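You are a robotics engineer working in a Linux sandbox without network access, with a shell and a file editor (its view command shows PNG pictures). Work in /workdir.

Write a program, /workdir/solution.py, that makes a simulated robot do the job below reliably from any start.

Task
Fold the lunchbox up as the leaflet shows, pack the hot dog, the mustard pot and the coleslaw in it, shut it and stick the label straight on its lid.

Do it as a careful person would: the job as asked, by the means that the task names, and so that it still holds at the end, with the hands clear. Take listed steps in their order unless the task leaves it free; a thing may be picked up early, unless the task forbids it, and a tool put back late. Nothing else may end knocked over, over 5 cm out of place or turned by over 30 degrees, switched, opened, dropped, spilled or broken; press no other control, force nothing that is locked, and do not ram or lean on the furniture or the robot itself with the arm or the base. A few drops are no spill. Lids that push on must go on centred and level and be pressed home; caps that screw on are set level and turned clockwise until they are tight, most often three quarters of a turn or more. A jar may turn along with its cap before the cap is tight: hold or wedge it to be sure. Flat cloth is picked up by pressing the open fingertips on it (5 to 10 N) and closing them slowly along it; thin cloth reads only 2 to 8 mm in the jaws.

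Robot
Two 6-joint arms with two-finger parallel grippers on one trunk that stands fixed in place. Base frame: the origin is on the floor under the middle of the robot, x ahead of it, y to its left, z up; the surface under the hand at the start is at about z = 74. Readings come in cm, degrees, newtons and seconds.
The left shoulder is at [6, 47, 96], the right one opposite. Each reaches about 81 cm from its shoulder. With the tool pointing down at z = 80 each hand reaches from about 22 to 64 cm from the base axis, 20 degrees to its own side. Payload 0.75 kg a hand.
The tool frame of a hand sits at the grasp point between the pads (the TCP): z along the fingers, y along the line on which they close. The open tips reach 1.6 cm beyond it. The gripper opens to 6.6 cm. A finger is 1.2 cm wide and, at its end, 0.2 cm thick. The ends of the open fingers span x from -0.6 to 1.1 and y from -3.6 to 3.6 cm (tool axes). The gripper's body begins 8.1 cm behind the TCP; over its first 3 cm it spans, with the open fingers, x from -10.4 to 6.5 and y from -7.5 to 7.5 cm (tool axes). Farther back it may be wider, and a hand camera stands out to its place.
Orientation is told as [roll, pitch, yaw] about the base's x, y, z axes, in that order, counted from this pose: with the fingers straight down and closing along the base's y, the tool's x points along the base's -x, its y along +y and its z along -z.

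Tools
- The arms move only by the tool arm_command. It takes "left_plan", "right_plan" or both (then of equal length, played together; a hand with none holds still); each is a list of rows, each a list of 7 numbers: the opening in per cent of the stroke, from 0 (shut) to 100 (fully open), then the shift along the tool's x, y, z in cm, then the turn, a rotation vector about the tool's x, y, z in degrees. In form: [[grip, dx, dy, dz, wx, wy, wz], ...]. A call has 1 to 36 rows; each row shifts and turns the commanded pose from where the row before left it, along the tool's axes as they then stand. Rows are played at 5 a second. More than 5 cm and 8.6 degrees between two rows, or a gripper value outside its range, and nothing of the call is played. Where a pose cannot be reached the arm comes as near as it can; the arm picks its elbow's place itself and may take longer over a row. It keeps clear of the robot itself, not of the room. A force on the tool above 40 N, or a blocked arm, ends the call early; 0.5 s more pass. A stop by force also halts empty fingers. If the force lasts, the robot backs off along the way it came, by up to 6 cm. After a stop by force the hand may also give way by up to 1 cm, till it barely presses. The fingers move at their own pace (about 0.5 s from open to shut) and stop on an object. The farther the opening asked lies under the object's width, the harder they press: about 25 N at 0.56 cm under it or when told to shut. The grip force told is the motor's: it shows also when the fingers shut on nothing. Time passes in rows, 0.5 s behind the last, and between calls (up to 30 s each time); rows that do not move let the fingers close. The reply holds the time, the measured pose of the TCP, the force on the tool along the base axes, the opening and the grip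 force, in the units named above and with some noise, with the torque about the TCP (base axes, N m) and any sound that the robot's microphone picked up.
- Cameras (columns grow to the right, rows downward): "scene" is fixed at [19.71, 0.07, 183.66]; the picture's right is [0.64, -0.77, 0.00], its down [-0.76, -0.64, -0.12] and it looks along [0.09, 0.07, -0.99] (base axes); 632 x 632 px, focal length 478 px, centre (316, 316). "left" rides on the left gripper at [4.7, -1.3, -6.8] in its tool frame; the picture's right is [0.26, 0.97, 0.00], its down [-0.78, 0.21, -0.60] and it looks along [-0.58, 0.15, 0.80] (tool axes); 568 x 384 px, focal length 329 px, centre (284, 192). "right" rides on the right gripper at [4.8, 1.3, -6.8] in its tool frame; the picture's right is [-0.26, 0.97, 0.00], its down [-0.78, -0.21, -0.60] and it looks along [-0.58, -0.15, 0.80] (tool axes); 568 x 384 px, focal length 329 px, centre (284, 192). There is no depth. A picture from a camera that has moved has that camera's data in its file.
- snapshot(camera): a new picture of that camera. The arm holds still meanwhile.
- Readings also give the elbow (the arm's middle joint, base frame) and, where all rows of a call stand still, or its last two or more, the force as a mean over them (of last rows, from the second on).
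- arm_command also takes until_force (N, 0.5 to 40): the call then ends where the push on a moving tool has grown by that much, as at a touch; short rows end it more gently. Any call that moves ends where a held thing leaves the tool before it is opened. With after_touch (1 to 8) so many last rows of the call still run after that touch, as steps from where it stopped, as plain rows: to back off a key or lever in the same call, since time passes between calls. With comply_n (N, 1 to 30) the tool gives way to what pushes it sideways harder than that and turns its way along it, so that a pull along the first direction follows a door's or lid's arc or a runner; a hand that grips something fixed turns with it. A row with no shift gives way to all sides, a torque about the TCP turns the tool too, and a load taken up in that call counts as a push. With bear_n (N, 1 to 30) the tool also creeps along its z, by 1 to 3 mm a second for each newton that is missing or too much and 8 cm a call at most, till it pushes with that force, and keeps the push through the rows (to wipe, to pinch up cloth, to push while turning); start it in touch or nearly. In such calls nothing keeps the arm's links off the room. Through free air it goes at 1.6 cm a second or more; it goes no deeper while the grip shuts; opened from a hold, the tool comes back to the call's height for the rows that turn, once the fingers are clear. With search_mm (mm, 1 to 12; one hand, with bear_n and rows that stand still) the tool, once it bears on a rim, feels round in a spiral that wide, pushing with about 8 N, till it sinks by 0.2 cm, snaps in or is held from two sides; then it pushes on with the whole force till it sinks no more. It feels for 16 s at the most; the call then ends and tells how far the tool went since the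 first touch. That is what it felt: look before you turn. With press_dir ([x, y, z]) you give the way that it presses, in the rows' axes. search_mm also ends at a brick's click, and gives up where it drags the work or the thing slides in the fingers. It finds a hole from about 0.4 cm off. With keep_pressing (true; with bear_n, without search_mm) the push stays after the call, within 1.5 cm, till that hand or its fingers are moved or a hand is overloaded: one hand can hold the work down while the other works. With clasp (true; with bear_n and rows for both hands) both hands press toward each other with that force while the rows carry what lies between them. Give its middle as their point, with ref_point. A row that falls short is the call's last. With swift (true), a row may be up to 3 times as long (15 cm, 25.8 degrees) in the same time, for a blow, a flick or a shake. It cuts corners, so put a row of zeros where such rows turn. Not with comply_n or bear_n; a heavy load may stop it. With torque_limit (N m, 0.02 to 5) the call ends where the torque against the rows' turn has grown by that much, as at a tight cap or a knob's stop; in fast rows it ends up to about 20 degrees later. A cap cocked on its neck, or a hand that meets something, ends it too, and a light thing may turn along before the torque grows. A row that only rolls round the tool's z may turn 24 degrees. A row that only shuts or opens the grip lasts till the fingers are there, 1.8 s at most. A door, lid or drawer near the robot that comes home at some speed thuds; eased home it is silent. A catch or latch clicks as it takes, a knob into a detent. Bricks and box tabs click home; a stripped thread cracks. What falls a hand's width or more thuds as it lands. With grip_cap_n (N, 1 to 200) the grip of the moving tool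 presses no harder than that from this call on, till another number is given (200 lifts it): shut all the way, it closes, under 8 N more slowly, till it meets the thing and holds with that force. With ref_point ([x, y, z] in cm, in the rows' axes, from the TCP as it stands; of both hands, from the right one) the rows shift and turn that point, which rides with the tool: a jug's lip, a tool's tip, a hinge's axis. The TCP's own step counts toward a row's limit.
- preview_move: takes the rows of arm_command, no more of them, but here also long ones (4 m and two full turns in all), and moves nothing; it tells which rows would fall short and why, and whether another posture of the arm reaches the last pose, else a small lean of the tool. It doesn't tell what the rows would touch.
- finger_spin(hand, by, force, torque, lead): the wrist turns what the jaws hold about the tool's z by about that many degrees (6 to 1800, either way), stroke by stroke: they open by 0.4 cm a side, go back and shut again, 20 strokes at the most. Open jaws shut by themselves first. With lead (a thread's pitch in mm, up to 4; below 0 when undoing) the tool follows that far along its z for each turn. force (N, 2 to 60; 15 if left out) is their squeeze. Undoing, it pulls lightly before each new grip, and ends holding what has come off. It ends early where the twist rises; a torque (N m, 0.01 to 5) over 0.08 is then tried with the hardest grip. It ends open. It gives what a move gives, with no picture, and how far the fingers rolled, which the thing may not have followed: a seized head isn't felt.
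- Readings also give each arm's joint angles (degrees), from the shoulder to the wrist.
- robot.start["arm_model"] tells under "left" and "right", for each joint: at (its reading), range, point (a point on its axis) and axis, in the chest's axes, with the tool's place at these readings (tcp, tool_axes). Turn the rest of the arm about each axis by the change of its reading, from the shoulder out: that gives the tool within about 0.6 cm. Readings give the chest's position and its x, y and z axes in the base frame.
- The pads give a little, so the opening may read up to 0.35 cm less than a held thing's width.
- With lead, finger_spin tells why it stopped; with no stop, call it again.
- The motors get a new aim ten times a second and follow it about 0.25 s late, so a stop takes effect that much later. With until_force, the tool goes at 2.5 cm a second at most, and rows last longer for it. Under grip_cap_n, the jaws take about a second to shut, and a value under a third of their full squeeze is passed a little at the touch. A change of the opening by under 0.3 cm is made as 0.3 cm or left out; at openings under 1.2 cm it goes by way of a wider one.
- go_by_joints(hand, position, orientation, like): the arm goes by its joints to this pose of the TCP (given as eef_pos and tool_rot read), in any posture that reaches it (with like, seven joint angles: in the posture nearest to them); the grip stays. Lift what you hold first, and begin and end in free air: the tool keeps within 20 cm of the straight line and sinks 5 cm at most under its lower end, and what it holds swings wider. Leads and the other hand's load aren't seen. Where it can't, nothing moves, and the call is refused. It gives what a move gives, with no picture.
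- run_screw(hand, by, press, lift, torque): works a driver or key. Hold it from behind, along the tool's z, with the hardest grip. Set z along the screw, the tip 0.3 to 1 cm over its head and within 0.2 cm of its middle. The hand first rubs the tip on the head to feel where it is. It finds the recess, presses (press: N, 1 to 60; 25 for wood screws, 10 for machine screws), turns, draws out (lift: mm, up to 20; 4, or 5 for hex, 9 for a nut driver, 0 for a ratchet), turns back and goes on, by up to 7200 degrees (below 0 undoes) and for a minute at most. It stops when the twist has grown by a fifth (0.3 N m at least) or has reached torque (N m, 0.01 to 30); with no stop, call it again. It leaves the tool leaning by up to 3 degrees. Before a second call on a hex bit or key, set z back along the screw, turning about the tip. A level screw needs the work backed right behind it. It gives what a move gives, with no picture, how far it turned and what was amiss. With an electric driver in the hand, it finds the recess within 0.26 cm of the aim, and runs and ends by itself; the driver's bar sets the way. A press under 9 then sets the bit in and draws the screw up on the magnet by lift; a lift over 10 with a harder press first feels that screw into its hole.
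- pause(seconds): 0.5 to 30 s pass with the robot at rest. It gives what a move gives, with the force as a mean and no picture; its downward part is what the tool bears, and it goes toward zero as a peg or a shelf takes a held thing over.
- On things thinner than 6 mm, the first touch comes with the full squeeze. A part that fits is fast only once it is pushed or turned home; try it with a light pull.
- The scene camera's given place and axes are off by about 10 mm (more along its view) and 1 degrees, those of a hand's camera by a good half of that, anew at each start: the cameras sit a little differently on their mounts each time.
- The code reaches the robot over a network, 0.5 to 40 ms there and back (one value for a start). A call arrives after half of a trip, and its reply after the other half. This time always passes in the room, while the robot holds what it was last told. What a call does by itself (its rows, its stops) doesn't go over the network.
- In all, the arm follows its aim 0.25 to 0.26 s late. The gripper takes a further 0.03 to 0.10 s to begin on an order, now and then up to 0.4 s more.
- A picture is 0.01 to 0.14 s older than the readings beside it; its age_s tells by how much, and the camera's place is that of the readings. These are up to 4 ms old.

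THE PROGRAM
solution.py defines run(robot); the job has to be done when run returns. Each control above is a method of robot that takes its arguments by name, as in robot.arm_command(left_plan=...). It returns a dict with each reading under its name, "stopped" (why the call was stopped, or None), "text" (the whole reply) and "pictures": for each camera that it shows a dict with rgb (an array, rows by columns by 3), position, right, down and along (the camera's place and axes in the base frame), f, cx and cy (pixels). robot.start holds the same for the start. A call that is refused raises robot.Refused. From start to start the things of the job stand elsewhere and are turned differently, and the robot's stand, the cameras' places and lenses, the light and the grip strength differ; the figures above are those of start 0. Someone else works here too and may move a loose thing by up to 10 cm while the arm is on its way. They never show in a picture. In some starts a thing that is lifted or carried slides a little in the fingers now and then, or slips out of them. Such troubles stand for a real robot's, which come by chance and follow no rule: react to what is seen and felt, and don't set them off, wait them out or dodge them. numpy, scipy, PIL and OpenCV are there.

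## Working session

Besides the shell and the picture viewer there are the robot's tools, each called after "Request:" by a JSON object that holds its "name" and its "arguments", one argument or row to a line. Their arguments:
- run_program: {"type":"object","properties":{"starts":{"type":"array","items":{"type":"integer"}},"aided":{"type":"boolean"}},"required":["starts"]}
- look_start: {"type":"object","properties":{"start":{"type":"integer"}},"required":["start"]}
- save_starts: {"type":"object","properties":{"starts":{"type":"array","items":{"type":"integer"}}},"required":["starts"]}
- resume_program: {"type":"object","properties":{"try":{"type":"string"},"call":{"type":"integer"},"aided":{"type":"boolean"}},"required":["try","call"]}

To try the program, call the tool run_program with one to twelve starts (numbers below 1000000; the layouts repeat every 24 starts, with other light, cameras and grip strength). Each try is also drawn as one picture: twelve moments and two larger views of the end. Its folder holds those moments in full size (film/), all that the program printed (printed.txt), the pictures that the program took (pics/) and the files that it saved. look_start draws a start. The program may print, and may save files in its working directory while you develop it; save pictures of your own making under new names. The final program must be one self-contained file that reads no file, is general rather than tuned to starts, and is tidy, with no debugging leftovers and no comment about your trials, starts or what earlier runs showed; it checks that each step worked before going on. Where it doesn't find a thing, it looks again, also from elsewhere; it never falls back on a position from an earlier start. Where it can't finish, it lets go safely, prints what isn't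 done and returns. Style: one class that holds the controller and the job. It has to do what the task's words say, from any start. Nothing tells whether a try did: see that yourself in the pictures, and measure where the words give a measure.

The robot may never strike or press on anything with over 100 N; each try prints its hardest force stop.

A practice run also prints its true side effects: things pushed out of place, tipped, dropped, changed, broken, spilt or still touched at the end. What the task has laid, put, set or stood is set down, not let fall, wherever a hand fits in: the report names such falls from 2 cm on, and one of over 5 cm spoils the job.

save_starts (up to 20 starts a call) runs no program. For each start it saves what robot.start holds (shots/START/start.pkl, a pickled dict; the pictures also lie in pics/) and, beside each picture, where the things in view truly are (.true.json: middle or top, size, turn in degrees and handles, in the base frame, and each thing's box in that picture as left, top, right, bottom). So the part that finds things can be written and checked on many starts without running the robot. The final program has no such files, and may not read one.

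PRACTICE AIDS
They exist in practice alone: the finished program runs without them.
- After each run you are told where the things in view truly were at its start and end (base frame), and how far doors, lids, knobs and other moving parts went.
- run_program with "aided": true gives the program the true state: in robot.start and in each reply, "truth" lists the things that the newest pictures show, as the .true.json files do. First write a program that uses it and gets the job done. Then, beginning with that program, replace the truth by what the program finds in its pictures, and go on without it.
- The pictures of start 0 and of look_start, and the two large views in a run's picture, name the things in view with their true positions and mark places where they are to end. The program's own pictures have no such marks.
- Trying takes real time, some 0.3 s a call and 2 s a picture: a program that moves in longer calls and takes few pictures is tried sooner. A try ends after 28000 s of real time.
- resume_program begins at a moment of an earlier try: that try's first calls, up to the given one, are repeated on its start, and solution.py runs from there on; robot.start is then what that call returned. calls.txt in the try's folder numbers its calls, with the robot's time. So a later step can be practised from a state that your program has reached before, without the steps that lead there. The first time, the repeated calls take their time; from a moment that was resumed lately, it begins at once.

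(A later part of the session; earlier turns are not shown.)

```bash
cd /workdir; cat src/p2.py src/p3.py
```

```text
    # ---- Pictures

    def look(self, name):
        """Take a picture, with its camera placed, the hands masked and the colours balanced on the table."""
        picture = self.call('snapshot', camera=name)['pictures'][name]
        axes = Rotation.from_matrix(np.stack([picture[key] for key in ('right', 'down', 'along')], 1)).as_matrix()
        view = SimpleNamespace(name=name, rgb=np.asarray(picture['rgb']), camera=SimpleNamespace(
            position=np.array(picture['position'], float), R=axes, focal=picture['f'],
            centre=np.array([picture['cx'], picture['cy']]) - .5))
        if name in HANDS:
            view.joints, view.told = self.joints(name), view.camera
            view.camera = self.hand_camera(view, self.offset[name], self.mount[name])
        elif self.scene_camera:
            view.camera = self.scene_camera
        view.open = np.ones(view.rgb.shape[:2], np.float32)
        for hand in HANDS:
            for part in np.split(hand_points(hand, self.measured(hand)), HAND_SHAPE[hand][2])[:2 if hand == name else None]:
                part = part[(part - view.camera.position) @ view.camera.R[:, 2] > 1]
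                if len(part) > 2:
                    cv2.fillConvexPoly(view.open, cv2.convexHull(project(view.camera, part).astype(np.int32)), 0)
        self.develop(view)
        return view

    @staticmethod
    def hand_camera(view, offset, mount):
        """Where a hand's camera truly was, given the errors of the joints and of its mount."""
        told_tcp, told_axes = forward(view.name, view.joints)
        tcp, axes = forward(view.name, view.joints + offset)
        return SimpleNamespace(position=tcp + axes @ ((view.told.position - told_tcp) @ told_axes + mount[:3]),
                               R=axes @ rot_vector(mount[3:6]) @ told_axes.T @ view.told.R,
                               focal=view.told.focal * (1 + mount[6] / 100), centre=view.told.centre)

    @staticmethod
    def develop(view):
        """Add balanced colours, and a map that is 1 on card, -1 on the table and 0 on anything dark."""
        camera, colours = view.camera, blur(view.rgb.astype(np.float32), .7)
        pixels = np.dstack(np.meshgrid(np.arange(colours.shape[1]), np.arange(colours.shape[0])))
        rays = np.dstack([(pixels - camera.centre) / camera.focal, np.ones(colours.shape[:2])]) @ camera.R.T
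        ground = camera.position + rays * (TABLE - camera.position[2]) / np.minimum(rays[..., 2:], -1e-3)
        view.bench = (ground[..., 0] > 8) & (ground[..., 0] < 64) & (abs(ground[..., 1] - 3) < 50)
        table = colours[view.bench][::7] if view.bench.mean() > .03 else colours.reshape(-1, 3)[::7]
        white = np.median(table[table.sum(1) >= .93 * np.percentile(table.sum(1), 97)], axis=0)
        view.colours = colours / np.maximum(white, 60).astype(np.float32)
        view.light = view.colours.mean(2) + .015
        view.warm = (view.colours[..., 0] - view.colours[..., 2]) / (3 * view.light)
        card = ramp(view.warm - .05 * ramp(view.light, .5, .3), .05, .08)
        view.card = (card - (1 - card) * ramp(view.light, .45, .6)) * view.open

    def viewpoint(self, hand, target, R, height):
        """The open hand with these axes, at this height, looking at the target as nearly as it can."""
        gaze, camera = R @ GAZE[hand], R @ (CAMERA[hand] - TIP)
        point = target - gaze * (target[2] - TABLE - height - camera[2]) / gaze[2] - camera
        point[0] = np.clip(point[0], 24, 54)
        for share in np.linspace(0, 1, 21):
            pose = pose_at(point + ([34, 24 * SIDE[hand], point[2]] - point) * share, R, STROKE)
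            if self.room(hand, pose, []) > 0 and self.solve(hand, pose)[2] > 40:
                break
        return pose

    def lookout(self, hand, target, azimuth, tilt, height):
        """The handiest pose from which the camera looks at the target in the given direction."""
        blocks = self.surroundings() + self.card_blocks()
        neighbour = cKDTree(hand_points(OTHER[hand], self.goal[OTHER[hand]]))
        straighten = Rotation.align_vectors([UP, [0, 1, 0]], [GAZE[hand], [0, 1, 0]], [100, 1])[0].as_matrix()

        def merit(pose):
            room = self.room(hand, pose, blocks)
            if room < -50:
                return -1e6
            room = min(room, neighbour.query(hand_points(hand, pose))[0].min() - 2)
            miss = norm(np.cross(target - pose.p, pose.R @ GAZE[hand]))
            effort = abs(self.solve(hand, pose) - self.wanted[hand]).max() + .3 * abs(self.solve(hand, pose)[5])
            return 100 * min(room, 3) - 15 * miss - effort

        return max((self.viewpoint(hand, target, aim(azimuth, tilt, spin) @ straighten, height + extra)
                    for spin in (0, -45, 45, -90, 90, -135, 135) for extra in (0, 7)),
                   key=lambda pose: merit(pose) - 6 * pose.p[2])

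    @staticmethod
    def rate(view, layers, probes, places):
        """For each place of a thing, the weighted sum of the picture's layers at the thing's probes."""
        points, layer, weights = probes
        camera, height, width = view.camera, *layers.shape[1:]
        scores = np.zeros(len(places))
        for yaw in np.unique(places[:, 2]):
            chosen = places[:, 2] == yaw
            origins = (np.c_[places[chosen, :2], np.full(chosen.sum(), TABLE)] - camera.position) @ camera.R
            x, y, z = (origins.T[:, :, None].astype(np.float32)
                       + (points @ rot_z(yaw).T @ camera.R).T[:, None].astype(np.float32))
            zoom = np.float32(camera.focal) / np.maximum(z, .01)
            columns = np.rint(x * zoom + np.float32(camera.centre[0])).astype(np.int32)
            rows = np.rint(y * zoom + np.float32(camera.centre[1])).astype(np.int32)
            inside = (columns >= 0) & (columns < width) & (rows >= 0) & (rows < height)
            scores[chosen] = (layers.take(((layer * height + rows) * width + columns) * inside) * inside) @ weights
        return scores

    def best_place(self, clues, place, reach, step, turn=0, turn_step=1):
        """Search a grid of places. A clue is a view with its layers and probes."""
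        shifts, turns = (size * np.arange(-round(span / size), round(span / size) + 1)
                         for span, size in ((reach, step), (turn, turn_step)))
        places = lattice(shifts, shifts, turns) + place
        scores = sum(self.rate(*clue, places) for clue in clues) - 1e-6 * norm(places - place)
        return places[scores.argmax()], scores.max()

    @staticmethod
    def scale(view, point):
        """Pixels per cm at the point."""
        return view.camera.focal / max(norm(point - view.camera.position), 15)

    # ---- Calibration on the flat blank

    def spot_blank(self, view, guess, reach, turn):
        """The place of the flat blank as it appears in one picture, and how much of it shows (cm2)."""
        points = np.vstack([marks.face for marks in MARKS.values()] + [(OUTLINE + 1.2 * OUTWARD)[::3]])
        weights = np.concatenate([np.full(len(marks.face), marks.area) for marks in MARKS.values()])
        weights = np.r_[weights, np.full(len(points) - len(weights), -3.0)]
        layers = blur(view.card * view.bench, .5 * self.scale(view, to_world(guess, ZERO)))[None]
        place, _ = self.best_place([(view, layers, (points[::2], 0, weights[::2]))], guess, reach, 2, turn, 6)
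        return self.best_place([(view, layers, (points, 0, weights))], place, 2, .5, 6, 1.5)

    @staticmethod
    def outline_seen(place, camera):
        """The blank's outline as a camera sees it: the lower edge on the near side, else the upper."""
        points, outward = to_world(place, OUTLINE), OUTWARD @ rot_z(place[2]).T
        points[:, 2] += .3 * (((camera.position - points) * outward).sum(1) < 0)
        return points, outward

    def outline_matches(self, view, camera, place, reach):
        """Find the step from card to table within some pixels of each point of the outline."""
        points, outward = self.outline_seen(place, camera)
        pixels = project(camera, points)
        normals = (project(camera, points + .1 * np.cross(UP, outward)) - pixels)[:, ::-1] * [1, -1]
        side = np.sign((normals * (project(camera, points + .1 * outward) - pixels)).sum(1))
        normals *= (side / (norm(normals) + 1e-9))[:, None]
        steps = np.arange(-reach - 5, reach + 5.1, .5)
        warm, light = (sample(image, pixels[:, None] + normals[:, None] * steps[:, None])
                       for image in (view.warm, view.light))
        drop = (warm[:, :-8] - warm[:, 8:])[:, 6:-6]
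        clean = ((minimum_filter1d(light, 21, axis=1)[:, 10:-10] > .24) & (light[:, :-20] > .38)
                 & (light[:, 20:] > .85 * light[:, :-20]))
        score = (drop + (warm[:, :-4] - warm[:, 4:])[:, 8:-8]) * clean
        index, peak = np.arange(len(points)), np.clip(score.argmax(1), 1, score.shape[1] - 2)
        good = (drop[index, peak] > .045) & clean[index, peak - 1] & clean[index, peak + 1]
        before, top, after = (score[index, peak + k] for k in (-1, 0, 1))
        found = steps[10 + peak] + .5 * np.clip(.5 * (before - after) / np.minimum(before - 2 * top + after, -1e-6),
                                                -1, 1)
        return index[good], (pixels + normals * found[:, None])[good], normals[good]

    def trace_blank(self, view, reach):
        """Match the outline in a view. The view keeps the matches and the camera that fits them."""
        def camera(change):
            turn = rot_vector(change[3:])
            return SimpleNamespace(position=middle + turn @ (view.camera.position - middle) + change[:3],
                                   R=turn @ view.camera.R, focal=view.camera.focal, centre=view.camera.centre)

        def misfit(change):
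            return np.r_[((project(camera(change), points) - pixels) * normals).sum(1), .18 * noise * change]

        view.place, _ = self.spot_blank(view, self.box, reach, 6)
        middle, change = to_world(view.place, ZERO), np.zeros(6)
        scale = self.scale(view, middle)
        for span, noise in ((round(1.8 * scale), .4 * scale), (round(scale), .2 * scale), (5, 1), (3, .5)):
            index, pixels, normals = self.outline_matches(view, camera(change), view.place, span)
            if len(index) < 30:
                return False
            points = self.outline_seen(view.place, view.camera)[0][index]
            fit = least_squares(misfit, change, loss='cauchy', f_scale=noise)
            change = fit.x
        good = abs(fit.fun[:-6]) < 1
        view.matches, view.fitted = (index[good], pixels[good], normals[good]), camera(change)
        return good.sum() >= 50 and good.mean() > .65

    def fit_arms(self, views):
        """Find the errors of joints and camera mounts, and the blank's place, that agree with all views."""
        spread = np.tile([.7, .5, .6, 2.5, 1.5, 2.5, .5, .5, .5, .5, .5, .3, .4], 2)
        outlines = [to_local(self.box, self.outline_seen(self.box, view.camera)[0][view.matches[0]]) for view in views]

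        def misfit(values):
            parts = [values[:26] / spread]
            for view, outline in zip(views, outlines):
                own = values[13 * HANDS.index(view.name):]
                pixels = project(self.hand_camera(view, own[:6], own[6:13]), to_world(self.box + values[26:], outline))
                parts.append(.4 * ((pixels - view.matches[1]) * view.matches[2]).sum(1))
            return np.concatenate(parts)

        fit = least_squares(misfit, np.zeros(29))
        if np.std(fit.fun[26:]) > 1:
            raise RuntimeError('the pictures of the blank do not agree')
        self.box = self.box + fit.x[26:]
        for hand, own in zip(HANDS, fit.x[:26].reshape(2, 13)):
            self.offset[hand], self.mount[hand] = own[:6], own[6:]

    def calibrate(self):
        """Use the flat blank as a target to learn where the hands and the cameras truly are."""
        for hand in HANDS:
            self.anchor(hand, self.parked(hand))
        self.box, shown = self.spot_blank(self.look('scene'), np.array([32.0, 8, 0]), 30, 60)
        if shown < 500:
            for hand in HANDS:
                self.travel({hand: self.lookout(hand, np.array([38, 8, TABLE]), -70 * SIDE[hand], 30, 28)})
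                self.box, shown = max((self.box, shown), self.spot_blank(self.look(hand), np.array([32.0, 8, 0]), 30, 60),
                                      key=lambda found: found[1])
        views = []
        for hand in ('right', 'left'):
            side = SIDE[hand]
            for azimuth, tilt, roll, height in ((60, 5, 0, 24), (50, 30, -85, 17), (100, 15, -25, 13),
                                                (75, -8, 20, 13), (100, 30, 95, 17), (45, 15, 60, 22)):
                self.travel({hand: self.viewpoint(hand, self.spot(9, 3 * side), aim(-side * azimuth, tilt, -side * roll),
                                                  height)})
                view = self.look(hand)
                if self.trace_blank(view, 8):
                    views.append(view)
            self.travel({hand: self.parked(hand)})
            if sum(view.name == hand for view in views) < 4:
                raise RuntimeError(f'the {hand} camera did not find the blank')
        self.fit_arms(views)
        view = self.look('scene')
        if self.trace_blank(view, 8):
            view.fitted.position = to_world(self.box, to_local(view.place, view.fitted.position))
            view.fitted.R = rot_z(self.box[2] - view.place[2]) @ view.fitted.R
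            self.scene_camera = view.fitted
        self.done.add('calibrated')

    # ---- Seeing the box

    @staticmethod
    def edge_maps(view):
        """Edges on and around card in eight directions, and where the picture is not hidden by the robot."""
        known = 1 - grow(cv2.morphologyEx(1 - abs(view.card), cv2.MORPH_OPEN, np.ones((5, 5), np.uint8)), 3)
        near = known * grow(ramp(view.card, 0, 1), 3)
        slopes = [np.gradient(blur(image, .7)) for image in (np.log(view.light + .06), 2.5 * view.warm)]
        across = [np.sqrt(sum((dx * np.float32(cos(22.5 * k)) + dy * np.float32(sin(22.5 * k))) ** 2
                              for dy, dx in slopes)) for k in range(8)]
        strength = [np.maximum(across[(k + 4) % 8] - 1.5 * across[k] - .006, 0) for k in range(8)]
        return [edge / (edge + .03) * near for edge in strength], known

    def box_layers(self, view, width):
        """The edge maps, widened to so many cm and negative where there is no edge, and the card map."""
        if not hasattr(view, 'edges'):
            view.edges, view.known = self.edge_maps(view)
        scale = self.scale(view, self.spot(0, 0, 4))
        pixels = width * scale
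        return np.array([blur(grow(edge, .5 * pixels), .7 * pixels) - .25 * view.known for edge in view.edges]
                        + [blur(np.minimum(view.card, view.bench), max(pixels, .5 * scale))])

    @staticmethod
    def box_model(angles):
        """Points on the folded box with their weighted edge directions, then with their face normals."""
        frames = panel_frames(angles)
        rims, alongs, faces, normals = [], [], [], []
        for name, (R, shift) in frames.items():
            marks = MARKS[name]
            rims.append(marks.rim @ R.T + shift)
            alongs.append(marks.along @ R.T * np.where(marks.crease, .8 * ramp(abs(angles[name]), 5, 45), 1)[:, None])
            faces.append(marks.face @ R.T + shift)
            normals.append(np.tile(R[:, 2] * marks.area, (len(marks.face), 1)))
        return frames, np.vstack(rims + faces), np.vstack(alongs), np.vstack(normals)

    def box_probes(self, view, model):
        """Those points of the model that the camera can see, each with its layer and weight."""
        frames, points, alongs, normals = model
        eye = to_local(self.box, view.camera.position)
        seen = np.ones(len(points), bool)
        for name, (R, shift) in frames.items():
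            local, lens = (points - shift) @ R, (eye - shift) @ R
            behind = np.flatnonzero((local[:, 2] * lens[2] < 0) & (abs(local[:, 2]) > .2))
            hits = local[behind, :2] + (lens - local[behind])[:, :2] * local[behind, 2:] / (local[behind, 2:] - lens[2])
            seen[behind[(hits @ MARKS[name].normals.T < MARKS[name].bounds + .1).all(1)]] = False
        rays = (points - eye) / norm(points - eye)[:, None]
        rim = points[:len(alongs)]
        run = project(view.camera, to_world(self.box, rim + .1 * alongs)) - project(view.camera, to_world(self.box, rim))
        layer = np.r_[np.rint(np.arctan2(run[:, 1], run[:, 0]) * 8 / np.pi).astype(int) % 8, np.full(len(normals), 8)]
        size = norm(eye - 4 * UP) / np.maximum(norm(points - eye), 10)
        weights = np.r_[norm(np.cross(alongs, rays[:len(rim)])) * size[:len(rim)],
                        .25 * abs((normals * rays[len(rim):]).sum(1)) * size[len(rim):] ** 2]
        return points[seen], layer[seen], weights[seen] * (.5 if view.name == 'scene' else 1)

    def fit_box(self, views, hinges, reach=4, turn=20):
        """Fit the box's place, and the angles of the hinges within their ranges, to the views."""
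        def clues(angles):
            model = self.box_model(angles)
            return [(view, stack, self.box_probes(view, model)) for view, stack in zip(views, layers)]

        def merit(angles):
            return (sum(self.rate(*clue, self.box[None])[0] for clue in clues(angles))
                    - .01 * sum(abs(angles[name] - expected[name]) for name in hinges))

        expected = dict(self.angles)
        for width, angle_step, angle_reach in ((1.0, 8, 200), (.45, 4, 200), (.2, 2, 6)):
            layers = [self.box_layers(view, width) for view in views]
            self.box, _ = self.best_place(clues(self.angles), self.box, reach, width, turn, 4 * width)
            for name, (low, high) in hinges.items():
                changes = [change for change in angle_step * np.arange(-25, 26)
                           if abs(change) <= angle_reach and low <= self.angles[name] + change <= high]
                options = [self.angles] + [{**self.angles, name: self.angles[name] + change} for change in changes]
                for child, (low, high) in hinges.items():
                    if PANELS[child].parent == name and PANELS[child].axis == PANELS[name].axis:
                        options += [{**self.angles, name: self.angles[name] + change, child: self.angles[child] - change}
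                                    for change in changes if low <= self.angles[child] - change <= high]
                self.angles = max(options, key=merit)
            reach, turn = 1.5 * width, 6 * width
        final = clues(self.angles)
        self.box, _ = self.best_place(final, self.box, .24, .08, 1.2, .3)
        scores = np.zeros(2)
        for view, stack, (points, layer, weights) in final:
            weights = weights * (layer < 8)
            scores += (self.rate(view, stack, (points, layer, weights), self.box[None])[0],
                       self.rate(view, view.known[None], (points, 0, weights), self.box[None])[0])
        return scores[0] / (scores[1] + 10)

    def expect(self, name, angle, low, high):
        """Note where a hinge should come to rest, and in what range the next survey is to seek it."""
        self.angles[name], self.unsure[name] = angle, (low, high)

    def doubt(self, *names, by=25):
        for name in names:
            self.unsure.setdefault(name, (self.angles[name] - by, self.angles[name] + by))

    def glance(self, hand, hinges=None):
        """Update the box's place from where the hand happens to be."""
        before = self.box, self.angles
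        if self.fit_box([self.look(hand), self.look('scene')], hinges or {}, 3, 16) < .08:
            self.box, self.angles = before
            raise RuntimeError('the box is not where it should be')

    def survey(self, *hands, target=(3, 0, 5)):
        """Look at the box with these hands, or all that are free, and update its place and angles."""
        hands = hands or [hand for hand in HANDS if not self.holds(hand)]
        if self.angles['back'] > 30 and 'left side' not in self.done:
            self.doubt('back')
        for azimuth, tilt, height, reach in ((55, 36, 26, 5), (80, 25, 29, 14)):
            self.travel({hand: self.lookout(hand, self.spot(*target), self.box[2] - azimuth * SIDE[hand], tilt, height)
                         for hand in hands})
            views = [self.look(name) for name in (*hands, 'scene')]
            before = self.box, self.angles
            if self.fit_box(views, self.unsure, reach, 4 * reach) > .25:
                self.unsure = {}
                return views
            self.box, self.angles = before
        raise RuntimeError('the box does not look as it should')

    # ---- Seeing the food and the label

    @staticmethod
    def tint(view, name):
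        """From 0 to 1, how much each pixel has the colour that marks a thing."""
        red, green, blue = np.moveaxis(view.colours, 2, 0) / (3 * view.light)
        sausage = ramp(red - np.maximum(green, blue), .16, .25) * ramp(view.light, .15, .25)
        if name == 'coleslaw':
            return ramp(np.minimum(red, blue) - green, .01, .04) * ramp(view.light, .15, .25)
        if name == 'mustard pot':
            return ramp(2 * green - red - blue, .025, .055) * ramp(green - blue, .08, .11) * ramp(view.light, .4, .55)
        return sausage if name == 'hot dog' else ramp(view.light, .55, .75) * ramp(view.warm, .1, .06)

    def food_clue(self, view, name, near, width):
        """The sausage, with its streak of mustard filled in, or a pot's top against its surroundings."""
        length, _, height = FOOD[name]
        scale, found = self.scale(view, near), self.tint(view, name)
        if name == 'hot dog':
            found, doubt = -grow(-grow(found, .45 * scale), .45 * scale), .9
            points = lattice(np.arange(-9, 9.1, .25), np.arange(-1.6, 1.7, .4), (height - .7,))
            beyond = np.hypot(np.maximum(abs(points[:, 0]) - 7.25, 0), points[:, 1]) - .6
        else:
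            found, doubt = found * (1 - grow(ramp(blur(self.tint(view, 'hot dog'), .3 * scale), .2, .4), scale)), .2
            points = lattice(*[np.arange(-3.6, 3.7, .4)] * 2, (height - .3,))
            beyond = norm(points[:, :2]) - (length / 2 - .4)
        points, inside = points[beyond < 1.1] + (near[2] - TABLE) * UP, beyond[beyond < 1.1] < 0
        layers = np.array([blur(layer * view.open, width * scale) for layer in (found, found - doubt * (1 - found))])
        return view, layers, (points, 1 * inside, contrast(inside, ~inside))

    def find_food(self, views, name, guess, reach, turn=90, foot=0.0):
        """The place of a piece of food near the guess, or None."""
        turn, near = turn * (name == 'hot dog'), to_world(guess, foot * UP)
        place, _ = self.best_place([self.food_clue(view, name, near, .5) for view in views], guess, reach, 1, turn, 9)
        clues = [self.food_clue(view, name, near, .12) for view in views]
        for step in (.3, .08):
            place, _ = self.best_place(clues, place, 4 * step, step, min(turn, 25 * step), 6 * step)
        return place if max(self.rate(*clue, place[None])[0] for clue in clues) > .25 else None

    def seek_food(self, *names):
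        """Find food anywhere on the table, looking from more places until all of it is seen."""
        for target in ((37, 41), (26, 38), (52, 36), (32, 16), (50, 14), (38, -6)):
            self.travel({'left': self.lookout('left', np.array([*target, TABLE]), -20, 15, 27)})
            views = [self.look('left')]
            found = {name: self.find_food(views, name, np.array([*target, 0.0]), 24) for name in names}
            self.food.update({name: place for name, place in found.items() if place is not None})
            names = [name for name, place in found.items() if place is None]
            if not names:
                return
        raise RuntimeError(f'the {names[0]} is not to be seen')

    def label_clue(self, view, height, droop, width):
        """The label's red head and white body against what it lies on."""
        spacing = max(.38, 1.5 * width)
        points = lattice(*(spacing * (np.arange(-size // spacing, size // spacing + 1) + .5) for size in (6.6, 4.8)),
                         (height,))
        points[:, 2] -= droop * points[:, 0]
        inside = (abs(points[:, :2]) < [5.7, 3.8]).all(1)
        head, around = inside & (points[:, 0] > 3.45), ~inside & (points[:, 0] > -2)
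        scale = self.scale(view, self.spot(0, -20, height))
        layers = np.array([blur((self.tint(view, name) - .5) * view.open, width * scale) for name in ('hot dog', 'paper')])
        weights = np.r_[contrast(head, ~head & (points[:, 0] > 2)), contrast(inside & ~head, around)]
        return view, layers, (np.r_[points, points], np.repeat([0, 1], len(points)), weights)

    def find_label(self, views, guess, reach, turn, height=LABEL_HEIGHT, droop=0.0, least=.9):
        """The place of the label near the guess, with its yaw toward the red head, or None."""
        rough, clues = ([self.label_clue(view, height, droop, width) for view in views] for width in (.7, .15))
        place, _ = self.best_place(rough, guess, reach, 1, turn, 8)
        for step in (.3, .08):
            place, _ = self.best_place(clues, place, 4 * step, step, 20 * step, 5 * step)
        return place if max(self.rate(*clue, place[None])[0] for clue in clues) > least else None

    def seek_label(self):
        for target in ((36, -30), (30, -20), (48, -30), (36, -44)):
            self.travel({'right': self.lookout('right', np.array([*target, TABLE]), 20, 15, 29)})
            place = self.find_label([self.look('right')], np.array([*target, 0.0]), 22, 72)
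            if place is not None:
                self.label = place
                return
        raise RuntimeError('the label is not to be seen')
```

```bash
cd /workdir; cat src/p4.py
```

```text
    # ---- Poses at the box

    def spot(self, x, y, z=0.0):
        return to_world(self.box, [x, y, z])

    def toward(self, x, y, z=0.0):
        return rot_z(self.box[2]) @ [x, y, z]

    def facing(self, azimuth, tilt, roll=0):
        return aim(self.box[2] + azimuth, tilt, roll)

    def inward(self, hand, x, y, z, tilt=0, turn=0, roll=90, lean=0, gap=0.0, place=None):
        """A hand that points at the box from its own side; y counts outward to that side."""
        place, side = self.box if place is None else place, SIDE[hand]
        R = rot_z(place[2]) @ rot_y(lean) @ aim(-side * (90 + turn), tilt, -side * roll)
        return pose_at(to_world(place, [x, side * y, z]), R, gap)

    def pin(self, hand, pose, force):
        """Hold the card down with the shut fingertips."""
        self.travel({hand: raised(pose, 1.5)})
        self.go(hand, pose, pressed(pose, force))

    def pinch(self, hand, what):
        if not .1 < self.grip(hand, 0) < .7:
            raise RuntimeError(f'the fingers did not get hold of the {what}')

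    def feeder_edge(self):
        """How far to the left the label's feeder reaches."""
        return to_world(self.label, lattice((-3.3, 8.6), (6,), (0,)))[:, 1].max()

    # ---- Handling food

    def food_grips(self, name, tilts, leans=(0,)):
        """Open poses around a piece of food, each with its slant and its clearance."""
        others = self.surroundings(name, 'table')
        for yaw, tilt, lean in itertools.product(range(0, 360, 180 if name == 'hot dog' else 15), tilts, leans):
            R = aim(self.food[name][2] + yaw, tilt) @ rot_x(lean)
            pose = pose_at(to_world(self.food[name], (1 + .02 * abs(lean)) * UP) + R[:, 2] * [1, 1, 0], R, STROKE)
            room = min(1.5, *(self.room('left', raised(pose, z), others) for z in (0, 8)))
            if room > .3:
                yield pose, abs(tilt) + 3 * abs(lean), room

    def pick(self, name, plan):
        """Look at the food closely, let `plan` choose the grip, take it and lift it. Gives the grip."""
        self.travel({'left': self.lookout('left', to_world(self.food[name], 3 * UP), -20, 8, 17)})
        grip = None
        for _ in range(4):
            place = self.find_food([self.look('left')], name, self.food[name], 3, 18)
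            if place is None:
                self.seek_food(name)
                grip = None
            elif grip is not None and norm(place[:2] - self.food[name][:2]) < .7:
                break
            else:
                self.food[name] = place
                grip = plan()
                self.travel({'left': raised(grip, 7)})
        else:
            raise RuntimeError(f'the {name} does not stay in one place')
        self.go('left', grip, speed=8, grip_cap_n=200)
        self.go('left', shifted(grip, gap=0), dwell=6, grip_cap_n=5)
        self.carried = 'left', grip
        self.carry(name, raised(grip, 1.2))
        return grip

    def carry(self, name, *way, speed=9):
        self.go('left', *(shifted(pose, gap=0) for pose in way), speed=speed)
        if abs(self.measured('left').gap - FOOD[name][1] + .4) > 1:
            self.carried = None
            raise RuntimeError(f'the {name} is not in the fingers')

    def set_down(self, name, pose):
        self.carry(name, raised(pose, 1), raised(pose, -.1), speed=6)
        self.go('left', pose, dwell=3)
        self.carried = None

    def transfer(self, name, place):
        """The best grip and release pose for putting food in another place, or None."""
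        origin, others, options = self.food[name], self.surroundings(name, 'table'), []
        leans = (0, -10, 10, -20, 20) if name == 'hot dog' else (0,)
        for grip, slant, room in self.food_grips(name, (0, -14, 14, -26, 26), leans):
            release = pose_at(to_world(place, to_local(origin, grip.p)), rot_z(place[2] - origin[2]) @ grip.R, STROKE)
            room = min(room, *(self.room('left', raised(release, z), others) for z in (0, 8)))
            if room > .3:
                strain = max(self.strain('left', pose) for pose in (grip, release))
                options.append((room - .02 * slant - strain, grip, release))
        return max(options, key=lambda option: option[0])[1:] if options else None

    def next_transfer(self):
        """The first move toward the cheapest row of food beyond the working area, or None."""
        def apart(first, second):
            return not (first.moved or second.moved) or block_distance(first.block, block_rim(second.block)) > 2.8

        def spots(name):
            origin = self.food[name]
            yaw = 180 * round(origin[2] / 180)
            for place in [origin, *lattice(np.arange(24, 59, 2), (46, 49), (yaw,))]:
                block, moved = food_block(name, place), place is not origin
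                swept = self.clearance(block_rim(block) * [1, 1, 0] + TABLE * UP, path) < 1.5
                cost = 100 * swept + 30 * self.in_the_way(name, place) + moved * (5 + .1 * norm((place - origin)[:2]))
                if not moved or not swept and block_rim(block)[:, 0].min() > 21:
                    yield SimpleNamespace(name=name, place=place, block=block, moved=moved, cost=cost, possible=True)

        path = [block for place in np.linspace(self.box, BLANK_PLACE, 3) for block in self.card_blocks(place)]
        choices = [list(spots(name)) for name in self.food]
        for row in sorted(itertools.product(*choices), key=lambda row: sum(spot.cost for spot in row)):
            if not any(spot.moved for spot in row):
                break
            if all(spot.possible for spot in row) and all(itertools.starmap(apart, itertools.combinations(row, 2))):
                for spot in row:
                    if spot.moved and all(apart(spot, now) for now, *_ in choices if now.name != spot.name):
                        spot.possible = self.transfer(spot.name, spot.place)
                        if spot.possible:
                            return spot.name, spot.place
        return None

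    @staticmethod
    def in_the_way(name, place):
        return block_rim(food_block(name, place))[:, 1].min() < 40.5

    def put_aside(self, name, place):
        def plan():
            choice[:] = self.transfer(name, place) or ()
            if not choice:
                raise RuntimeError(f'there is no room to put the {name} aside')
            return choice[0]

        choice = []
        grip = self.pick(name, plan)
        self.carry(name, raised(grip, 4.4), raised(choice[1], 4.4))
        self.set_down(name, choice[1])
        self.food[name] = place
        self.go('left', raised(choice[1], 6), grip_cap_n=200)

    # ---- Making room

    def lay_out(self):
        """Put the food aside and slide the blank square in front of the robot."""
        if self.label is None:
            self.seek_label()
        for _ in range(4):
            self.seek_food(*FOOD)
            for move in itertools.islice(iter(self.next_transfer, None), 4):
                self.put_aside(*move)
            self.survey(target=(8, 0, 0))
            if not (abs(self.box - BLANK_PLACE) < [.8, 1.2, 3]).all():
                self.slide_blank()
            elif not any(self.in_the_way(*food) for food in self.food.items()):
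                return self.done.add('laid out')

    def slide_blank(self):
        """Draw the blank along under the fingertips, feeling for the table's height all the way."""
        def stroke(hand, x, y, tilt, roll):
            R = aim(-65 * SIDE[hand], tilt, -SIDE[hand] * roll)
            return [pose_at(to_world(place, [x, SIDE[hand] * y, .2]), R) for place in places]

        def merit(hand, option):
            room = min(self.room(hand, raised(pose, z), blocks) for pose in stroke(hand, *option)[::2] for z in (0, 4))
            return min(room, 2.5) - .03 * abs(option[1] - 13) - .02 * abs(option[0]) - .02 * option[2]

        places, blocks = np.linspace(self.box, BLANK_PLACE, 7), self.surroundings('table')
        spots = (0, 12.5), (4, 12.5), (4, 15), (4, 20), (-3, 20), (4, 6), (10, 8), (16, 7)
        options = [(*spot, tilt, roll) for spot in spots for tilt in (10, 22, 34) for roll in (60, 110)]
        ways = {hand: stroke(hand, *max(options, key=partial(merit, hand))) for hand in HANDS}
        self.travel({hand: raised(way[0], 2) for hand, way in ways.items()})
        self.move({hand: way[:1] for hand, way in ways.items()}, speed=5)
        for leg in range(len(places)):
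            self.move({hand: [pressed(raised(way[leg], self.measured(hand).p[2] - way[leg].p[2]), 9)]
                       for hand, way in ways.items()}, speed=5)
        self.box = BLANK_PLACE
        self.move({hand: [raised(way[-1], 4)] for hand, way in ways.items()})

    # ---- Front and back walls

    def pry(self, hand, hinge, azimuth, length, R, start, end, force):
        """Catch a panel's free edge with one fingertip and lift it about its hinge."""
        def at(radius, z, gap=3.8, push=0.0):
            return pose_at(self.spot(*hinge, z) - radius * inward, R, gap, finger, push * inward)

        inward = self.toward(cos(azimuth), sin(azimuth))
        finger = -np.sign(R[:, 1] @ inward)
        radius, z = length * cos(start) + .8, max(-.2, length * sin(start) - 1.5)
        self.travel({hand: at(radius, z + 3.5, STROKE)})
        self.go(hand, at(radius, z + 1, STROKE), at(radius, z, STROKE), speed=8)
        z = max(z, z + self.measured(hand).p[2] - self.goal[hand].p[2] + .15)
        arc = [at(length * cos(angle) - .2, z + length * (sin(angle) - sin(start)),
                  push=force * np.interp(angle, [20, 60], [1, .2])) for angle in np.linspace(start, end, 6)]
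        self.go(hand, *[shifted(self.goal[hand], gap=3.8)] * 3, *arc, speed=5)

    def at_wing(self, back, wing=0.0, depth=1.3, gap=0.0, floor=0.0, place=None):
        """The left hand on the left wing, which serves as a handle for the lid and the back wall."""
        place = self.box if place is None else place
        R, shift = panel_frames({'floor': floor, 'back': back, 'left wing': wing})['left wing']
        point = R @ [20 + .21 * depth, 9.2 + depth, -.25 * (gap > 0)] + shift
        return pose_at(to_world(place, point), rot_z(place[2]) @ R @ aim(-102, 90, 90), gap, -1 * (gap > 0))

    def on_side(self, place=None):
        """The right hand on the flat right side, clear of the lid's swing and of the feeder."""
        place = self.box if place is None else place
        tilt = np.interp(place[1] - self.feeder_edge(), [24, 28], [32, 45])
        return self.inward('right', -3, 12, .35, tilt, -10, 68, place=place)

    def lift_wing(self):
        """Pry the left wing off the table, far enough for a finger to get under it."""
        self.pin('right', self.inward('right', 20, 5, .3, 28, -15, 72), 20)
        for _ in range(5):
            angle = max(self.angles['left wing'], 0)
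            self.pry('left', (20, 9.2), -90, 5.35, self.facing(-90, 7, -90), angle, 45 + .8 * angle, 7)
            self.go('left', shifted(self.goal['left'], self.toward(0, 2.2, .5), STROKE), speed=8)
            self.go('left', shifted(self.goal['left'], self.toward(-7, 0, 1)), dwell=1)
            self.glance('left', {'left wing': (-1, 60)})
            if self.angles['left wing'] > 15:
                return self.go('right', raised(self.goal['right'], 0), pressed(self.goal['right'], 12))
        raise RuntimeError('the wing does not come off the table')

    def take_wing(self):
        def under(y, z):
            return pose_at(to_world(self.box, R @ [21, y, z] + shift), self.at_wing(back, bend).R, 4, -1)

        back = max(0, self.angles['back'])
        if back < 8 and self.angles['left wing'] < 15:
            self.lift_wing()
        else:
            self.pin('right', self.on_side(), 15)
        bend, low = max(self.angles['left wing'], np.interp(back, [0, 50, 90], [40, 15, 0])), -ramp(back, 2, 10)
        R, shift = panel_frames({'back': back})['lid']
        self.travel({'left': under(16.5, 4 + 5 * low)})
        self.go('left', under(15.5, low), under(13.2, low), self.at_wing(back, bend, 3.8, 4),
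                self.at_wing(back, bend, gap=3), self.at_wing(back, bend, gap=1.3), self.at_wing(back, bend), speed=5)
        self.pinch('left', 'wing')
        return back

    def fold_back(self):
        """Stand the back wall up and set its crease, and break the front wall's crease."""
        needs_setting, needs_breaking = self.angles['back'] < 68, self.angles['front'] < 12
        back = self.take_wing()
        self.unsure.update({'back': (-1, 120), 'left wing': (-30, 60), 'right wing': (-45, 30)})
        pin, place = self.on_side(), np.array([41, max(7, self.feeder_edge() + 28), -3])
        self.go('right', raised(self.goal['right'], 0), raised(self.goal['right'], 1.5), raised(pin, 1.5), pin,
                pressed(pin, 15))
        self.go('left', *(self.at_wing(angle, np.interp(angle, [0, 50, 90], [40, 15, 0]))
                          for angle in np.linspace(back, 90, 10)[1:]), *map(self.at_wing, (75, 60, 50)))
        way = np.linspace(self.box, place, 6)
        self.move({'left': [self.at_wing(50, place=step) for step in way],
                   'right': [pressed(self.on_side(step), 10) for step in way]}, speed=6)
        self.box = place
        self.angles.update({'back': 50, 'left wing': 3})
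        self.glance('right')
        if needs_setting:
            self.set_back_crease()
        else:
            self.go('left', *(self.at_wing(angle, -3) for angle in (60, 70, 80, 90)))
            self.go('right', *(raised(self.goal['right'], z) for z in (0, 7)), self.inward('right', -3, 19, 12, 45, -10))
        self.angles.update({'back': 88, 'left wing': 0})
        self.grip('right', STROKE)
        self.glance('right')
        if needs_breaking:
            self.break_front_crease(place)
        self.go('left', shifted(self.at_wing(90), gap=5), shifted(self.at_wing(90, depth=9), gap=5), speed=8)
        for hand in HANDS:
            self.expect(f'{hand} back ear', -20, -60, 20)
        self.survey()

    def set_back_crease(self):
        """Card keeps about six tenths of a fold, so lay the wall far over and hold it there."""
        def behind(angle, y, off):
            return self.inward('right', 6.4 + 5 * cos(angle) + off * sin(angle), y,
                               .15 + 5 * sin(angle) - off * cos(angle), 45, 25, 110)

        pin = self.goal['right']
        self.move({'left': [self.at_wing(angle) for angle in range(60, 111, 10)], 'right': [pressed(pin, 16)]})
        self.go('right', raised(pin, 0), raised(pin, 7))
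        self.move({'left': [self.at_wing(angle, -3) for angle in (125, 140)],
                   'right': [self.inward('right', -3, 18.5, 9, 40, -10), behind(140, 18, 6), behind(140, 6, 3),
                             behind(140, 6, .4)]})
        self.move({'left': [self.at_wing(154, -6)], 'right': [pressed(behind(152, 6, .4), 15)]}, speed=3)
        self.call('pause', seconds=20)
        self.go('right', behind(149, 6, 3), behind(140, 18, 7), self.inward('right', -3, 19, 12, 45, -10))
        self.go('left', *(self.at_wing(angle, -3) for angle in range(140, 89, -10)))

    def break_front_crease(self, place):
        """Hold the front wall flat on the table and tip the rest of the blank up over it."""
        pin = self.inward('right', -8.5, 0, .25, 16, -45, 110)
        self.pin('right', pin, 18)
        self.expect('front', 22, -1, 60)
        self.go('left', *(self.at_wing(92 - angle / 4, -3, floor=angle) for angle in (10, 20, 30, 40, 52)), speed=8, dwell=5)
        self.go('left', self.at_wing(86, -3, floor=28))
        self.go('right', pin, shifted(pin, [0, -3, 5]))
        self.box = place
        self.go('left', self.at_wing(90, 3, floor=14), self.at_wing(90, 3), speed=8)

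    def fold_front(self):
        """Lift the front wall with a fingertip, lay it far over and hold it there."""
        def arc(angle, force=0):
            point = self.spot(-6.4 - 5 * cos(angle) - .2 * sin(angle), -5, .15 + 5 * sin(angle) - .2 * cos(angle))
            R = self.facing(0, np.interp(angle, [75, 140], [10, 25]), -90)
            return pose_at(point, R, 3.8, -np.sign(R[:, 1] @ self.toward(1, 0)),
                           force * self.toward(sin(angle), 0, cos(angle)))

        self.pin('right', self.inward('right', 2, 11.3, .35, 42, -10, 70), 24)
        start = self.angles['front']
        if start < 50:
            self.pry('left', (-6.4, -5), 0, 6.3, self.facing(0, 10, -90), start, 60, 6)
        else:
            self.travel({'left': raised(arc(start - 20), 4)})
            self.go('left', arc(start - 20))
        self.expect('front', 88, 10, 130)
        for hand in HANDS:
            self.expect(f'{hand} front ear', -15, -50, 20)
        self.go('left', *(arc(angle, 4) for angle in range(75, 136, 15)), arc(149, 12), speed=5)
        self.call('pause', seconds=9)
        self.go('left', *map(arc, (130, 110, 95, 75)), raised(arc(75), 4), speed=6)
        self.go('right', raised(self.goal['right'], 0), raised(self.goal['right'], 1.5))
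        self.survey()

    # ---- Holding the box by its front wall

    def holds(self, hand):
        return self.hold is not None and self.hold.hand == hand

    def handle(self, lift=0.0, gap=0.0):
        hand, place = self.hold.hand, self.hold.place
        if 'right side' in self.done:
            return self.inward(hand, -6.4, 5.3, 5.1 + lift, 44, roll=0, gap=gap, place=place)
        return self.inward(hand, -6.4, 4, 4 + lift, 25, roll=0, gap=gap, place=place)

    def hold_box(self, hand, place):
        """Take the box by its front wall, put it in place, and let the other hand see where it stands."""
        if not self.holds(hand):
            if self.hold:
                self.shift_box(np.minimum(place, [np.inf, 12, np.inf]))
                self.release_box()
                self.survey()
            lean = 5 * cos(self.angles['front'])
            self.hold = SimpleNamespace(hand=hand, place=self.box)
            self.travel({hand: shifted(self.handle(5, 5), self.toward(-lean, 0))})
            self.go(hand, shifted(self.handle(1, 5), self.toward(-lean, 0)), self.handle(0, 5), speed=8)
            self.pinch(hand, 'front wall')
            self.angles['front'] = 90
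        self.shift_box(place)
        self.survey()
        if (abs(self.box - place) > [1, 1, 3]).any():
            self.shift_box(place)
            self.survey()

    def shift_box(self, place):
        hand, lifted = self.hold.hand, self.handle(1.5)
        if (abs(self.box - place) > [.5, .5, 1.5]).any():
            self.hold.place, self.box = self.hold.place + place - self.box, np.array(place, float)
            self.go(hand, lifted, self.handle(1.5), self.handle(), speed=6)

    def release_box(self):
        if self.hold:
            hand, way = self.hold.hand, [self.handle(), *[self.handle(0, 4)] * 3, self.handle(6, 4)]
            self.hold = None
            self.go(hand, *way)

    # ---- Ears and side walls

    def side_place(self, hand, elbow_room):
        """Where the box has to stand for a hand to work low at its side."""
        if hand == 'left':
            return np.array([39, max(4, self.feeder_edge() + 25.5), 0])
        return np.array([38, np.clip(self.feeder_edge() + elbow_room, 10, 21), 0])

    def fold_ears(self, hand):
        def at(wall, angle, force=0):
            lean = 90 if wall == 'front' else np.interp(angle, [30, 140], [90, 86])
            lean = self.angles[wall] - 4 if angle < -30 else lean
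            R, shift = panel_frames({wall: lean, f'left {wall} ear': angle})[f'left {wall} ear']
            x, tilt, turn = (9.6, 58, -20) if wall == 'back' else (-9.6, 52, -10)
            pose = self.inward(hand, *(R @ [x, 14.4, -.5] + shift), tilt, turn)
            return shifted(pose, push=force * self.toward(*(R[:, 2] * [1, SIDE[hand], 0])))

        self.doubt(f'{hand} front ear', f'{hand} back ear')
        self.hold_box(OTHER[hand], self.side_place(hand, 35))
        self.go(OTHER[hand], pressed(self.handle(), 15))
        for wall in ('back', 'front'):
            ear = f'{hand} {wall} ear'
            if self.angles[ear] < 70:
                first = self.angles[ear] - 25
                self.travel({hand: shifted(at(wall, first), self.toward(0, 4 * SIDE[hand]))})
                self.expect(ear, 84, -30, 130)
                self.go(hand, at(wall, first))
                self.go(hand, *(at(wall, angle, 5 * ramp(angle, 150, 100)) for angle in np.linspace(first, 150, 13)[1:]),
                        speed=5, dwell=12)
                self.go(hand, *(at(wall, angle) for angle in (120, 90, 60)), self.inward(hand, 0, 18.5, 4, 52, -10),
                        speed=10)
        self.doubt('back', f'{hand} wing')
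        self.survey()

    def at_side(self, hand, y, z, tilt, gap, finger):
        """The outer (1) or the inner (-1) fingertip at a point across the side wall."""
        pose = self.inward(hand, -1, y, z, tilt, lean=np.interp(tilt, [25, 50], [-18, 0]))
        return pose_at(pose.p, pose.R, gap, SIDE[hand] * finger)

    def raise_side(self, hand):
        """Lift the box, lower its side onto a finger, and turn the side up with that finger."""
        def arc(angle, radius):
            return self.at_side(hand, 10.32 + radius * cos(angle) + .2 * sin(angle),
                                .15 + radius * sin(angle) - .2 * cos(angle), 50, STROKE, 1)

        self.go(OTHER[hand], self.handle(3.5), speed=6)
        self.travel({hand: self.at_side(hand, 25.5, 7, 45, STROKE, 1)})
        self.go(hand, *(self.at_side(hand, y, 1, 45, STROKE, 1) for y in (25.5, 22)), speed=8)
        self.expect(f'{hand} outer', 43, -1, 90)
        self.move({OTHER[hand]: [self.handle(), pressed(self.handle(), 20)], hand: [arc(10, 11.8)]}, speed=4)
        self.go(hand, *(arc(angle, np.interp(angle, [40, 90], [11.8, 10.5])) for angle in range(20, 91, 10)),
                speed=8, dwell=8)
        self.go(hand, arc(70, 11), arc(45, 12), arc(40, 15.5))

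    def square_lid(self, hand):
        """Stand the lid up by its wing: the back ear has to lie low, and the wing out of the side's way."""
        def at(back, wing, depth=1.3, gap=0.0):
            R, shift = panel_frames({'back': back, 'left wing': wing})['left wing']
            return self.inward(hand, *(R @ [19.5, 9.2 + depth, 0] + shift), 62, -min(wing, 10), 0, gap=gap)

        back, wing = self.angles['back'], self.angles[f'{hand} wing']
        outward = self.toward(0, 7 * SIDE[hand], 2)
        self.travel({hand: shifted(at(back, wing, 2.5, STROKE), outward)})
        self.go(hand, at(back, wing, 2.5, STROKE), at(back, min(wing, 10), gap=4), at(85, 0), speed=6)
        self.pinch(hand, 'wing')
        self.angles.update({'back': 87, f'{hand} wing': -5})
        self.doubt('back', f'{hand} wing')
        bends = [at(87, angle) for angle in np.linspace(-8, -8 - min(20, 1.5 * max(wing + 3, 0)), 4)]
        self.go(hand, *(pose for pose in bends if self.room(hand, pose, []) > 0), dwell=5)
        self.go(hand, at(87, -8), *[at(87, -8, gap=5)] * 3, shifted(at(87, -8, gap=5), outward), speed=8)

    def roll_side(self, hand):
        """Fold the side over the ears, setting the upper crease by itself, until the fingers are astride it."""
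        def rising(angle):
            radius, gap, finger = (4.3, STROKE, 1) if curled else (10, 4.6, -1)
            return self.at_side(hand, 10.32 + radius * cos(angle) + .2 * sin(angle),
                                .15 + radius * sin(angle) - .2 * cos(angle), 58, gap, finger)

        def over(angle):
            radius, gap = np.interp(angle, [15, 75], [3.7, 1.7]), np.interp(angle, [15, 75], [4.6, 3.5])
            return self.at_side(hand, 10.32 - radius * sin(angle) + .2 * cos(angle),
                                WALL + radius * cos(angle) + .2 * sin(angle), 58, gap, -1)

        def down(angle):
            radius, tilt = np.interp(angle, [30, 90], [3, 4.2]), np.interp(angle, [0, 30, 60], [35, 28, 10])
            y = 9.62 - radius * cos(angle) - .2 * sin(angle)
            return self.at_side(hand, y, WALL - radius * sin(angle) + .2 * cos(angle), tilt,
                                (10.55 - y) / cos(tilt) - .2, -1)

        curled = self.angles[f'{hand} top'] > 20
        first = 30 if curled else self.angles[f'{hand} outer'] - 8
        self.travel({hand: shifted(rising(first), self.toward(0, 4.5 * SIDE[hand], 0 if curled else 2))})
        self.go(hand, rising(first))
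        self.go(hand, *map(rising, np.linspace(first, 90, 6)[1:]), speed=8)
        if hand == 'right':
            shift = np.array([0, 8 - self.box[1], 0])
            self.box, self.hold.place = self.box + shift, self.hold.place + shift
            self.go(OTHER[hand], raised(self.goal[OTHER[hand]], .3))
            self.move({hand: [rising(90)], OTHER[hand]: [self.handle(.3), pressed(self.handle(), 20)]}, speed=5)
        for part, angle in (('outer', 52), ('top', 45), ('inner', 60)):
            self.expect(f'{hand} {part}', angle, 25, 100)
        self.go(hand, *map(over, range(75 if curled else 15, 91, 15)), pressed(over(105), 8), speed=5, dwell=8)
        self.go(hand, *map(down, (15, 30, 45)), self.at_side(hand, 10.55, 2.4, 3, 3.3, 1), speed=4)

    def press_tabs(self, hand):
        """Squeeze the rolled side low down and draw its tabs into their slots."""
        def astride(z, gap=0.0, tilt=0):
            return shifted(self.at_side(hand, 10.55, z, tilt, max(gap, .9), 1), gap=gap)

        self.go(hand, astride(1.2, 3.3), speed=4)
        self.trim(hand)
        self.go(hand, astride(.9, 3.3), speed=4)
        self.go(hand, astride(1.1, tilt=5), speed=2, dwell=3)
        self.bias[hand] = np.zeros(6)
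        for squeeze, push in ((8, 18), (14, 22), (5, 18), (20, 24)):
            self.go(hand, pressed(astride(.5), push), dwell=3, grip_cap_n=squeeze)
            self.go(hand, *[astride(.9)] * 3, astride(1.1, 1.6), astride(1.3, 2.6), dwell=1, grip_cap_n=200)
            if self.clicks >= 2:
                break
            self.go(hand, astride(1.3), dwell=4)
        self.go(hand, raised(astride(.9), 8, 3), speed=8)

    def fold_side(self, hand):
        """Only a side whose tabs hold stays upright by itself."""
        outer = f'{hand} outer'
        self.doubt(f'{hand} wing', outer, by=50)
        self.hold_box(OTHER[hand], self.side_place(hand, 41))
        if self.angles[outer] > 80:
            return self.done.add(f'{hand} side')
        if self.angles[outer] < 25:
            self.raise_side(hand)
        self.go(OTHER[hand], pressed(self.handle(), 20))
        self.square_lid(hand)
        self.clicks = 0
        try:
            self.roll_side(hand)
            self.press_tabs(hand)
        finally:
            if self.clicks:
                for part, angle in (('outer', 90), ('top', 82), ('inner', 97), ('front ear', 90), ('back ear', 90)):
                    self.expect(f'{hand} {part}', angle, 40 if part == 'outer' else angle, angle)
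                self.angles.update(front=90, back=89)
        self.survey()
        if self.clicks >= 2 and self.angles[outer] > 70:
            self.done.add(f'{hand} side')
```

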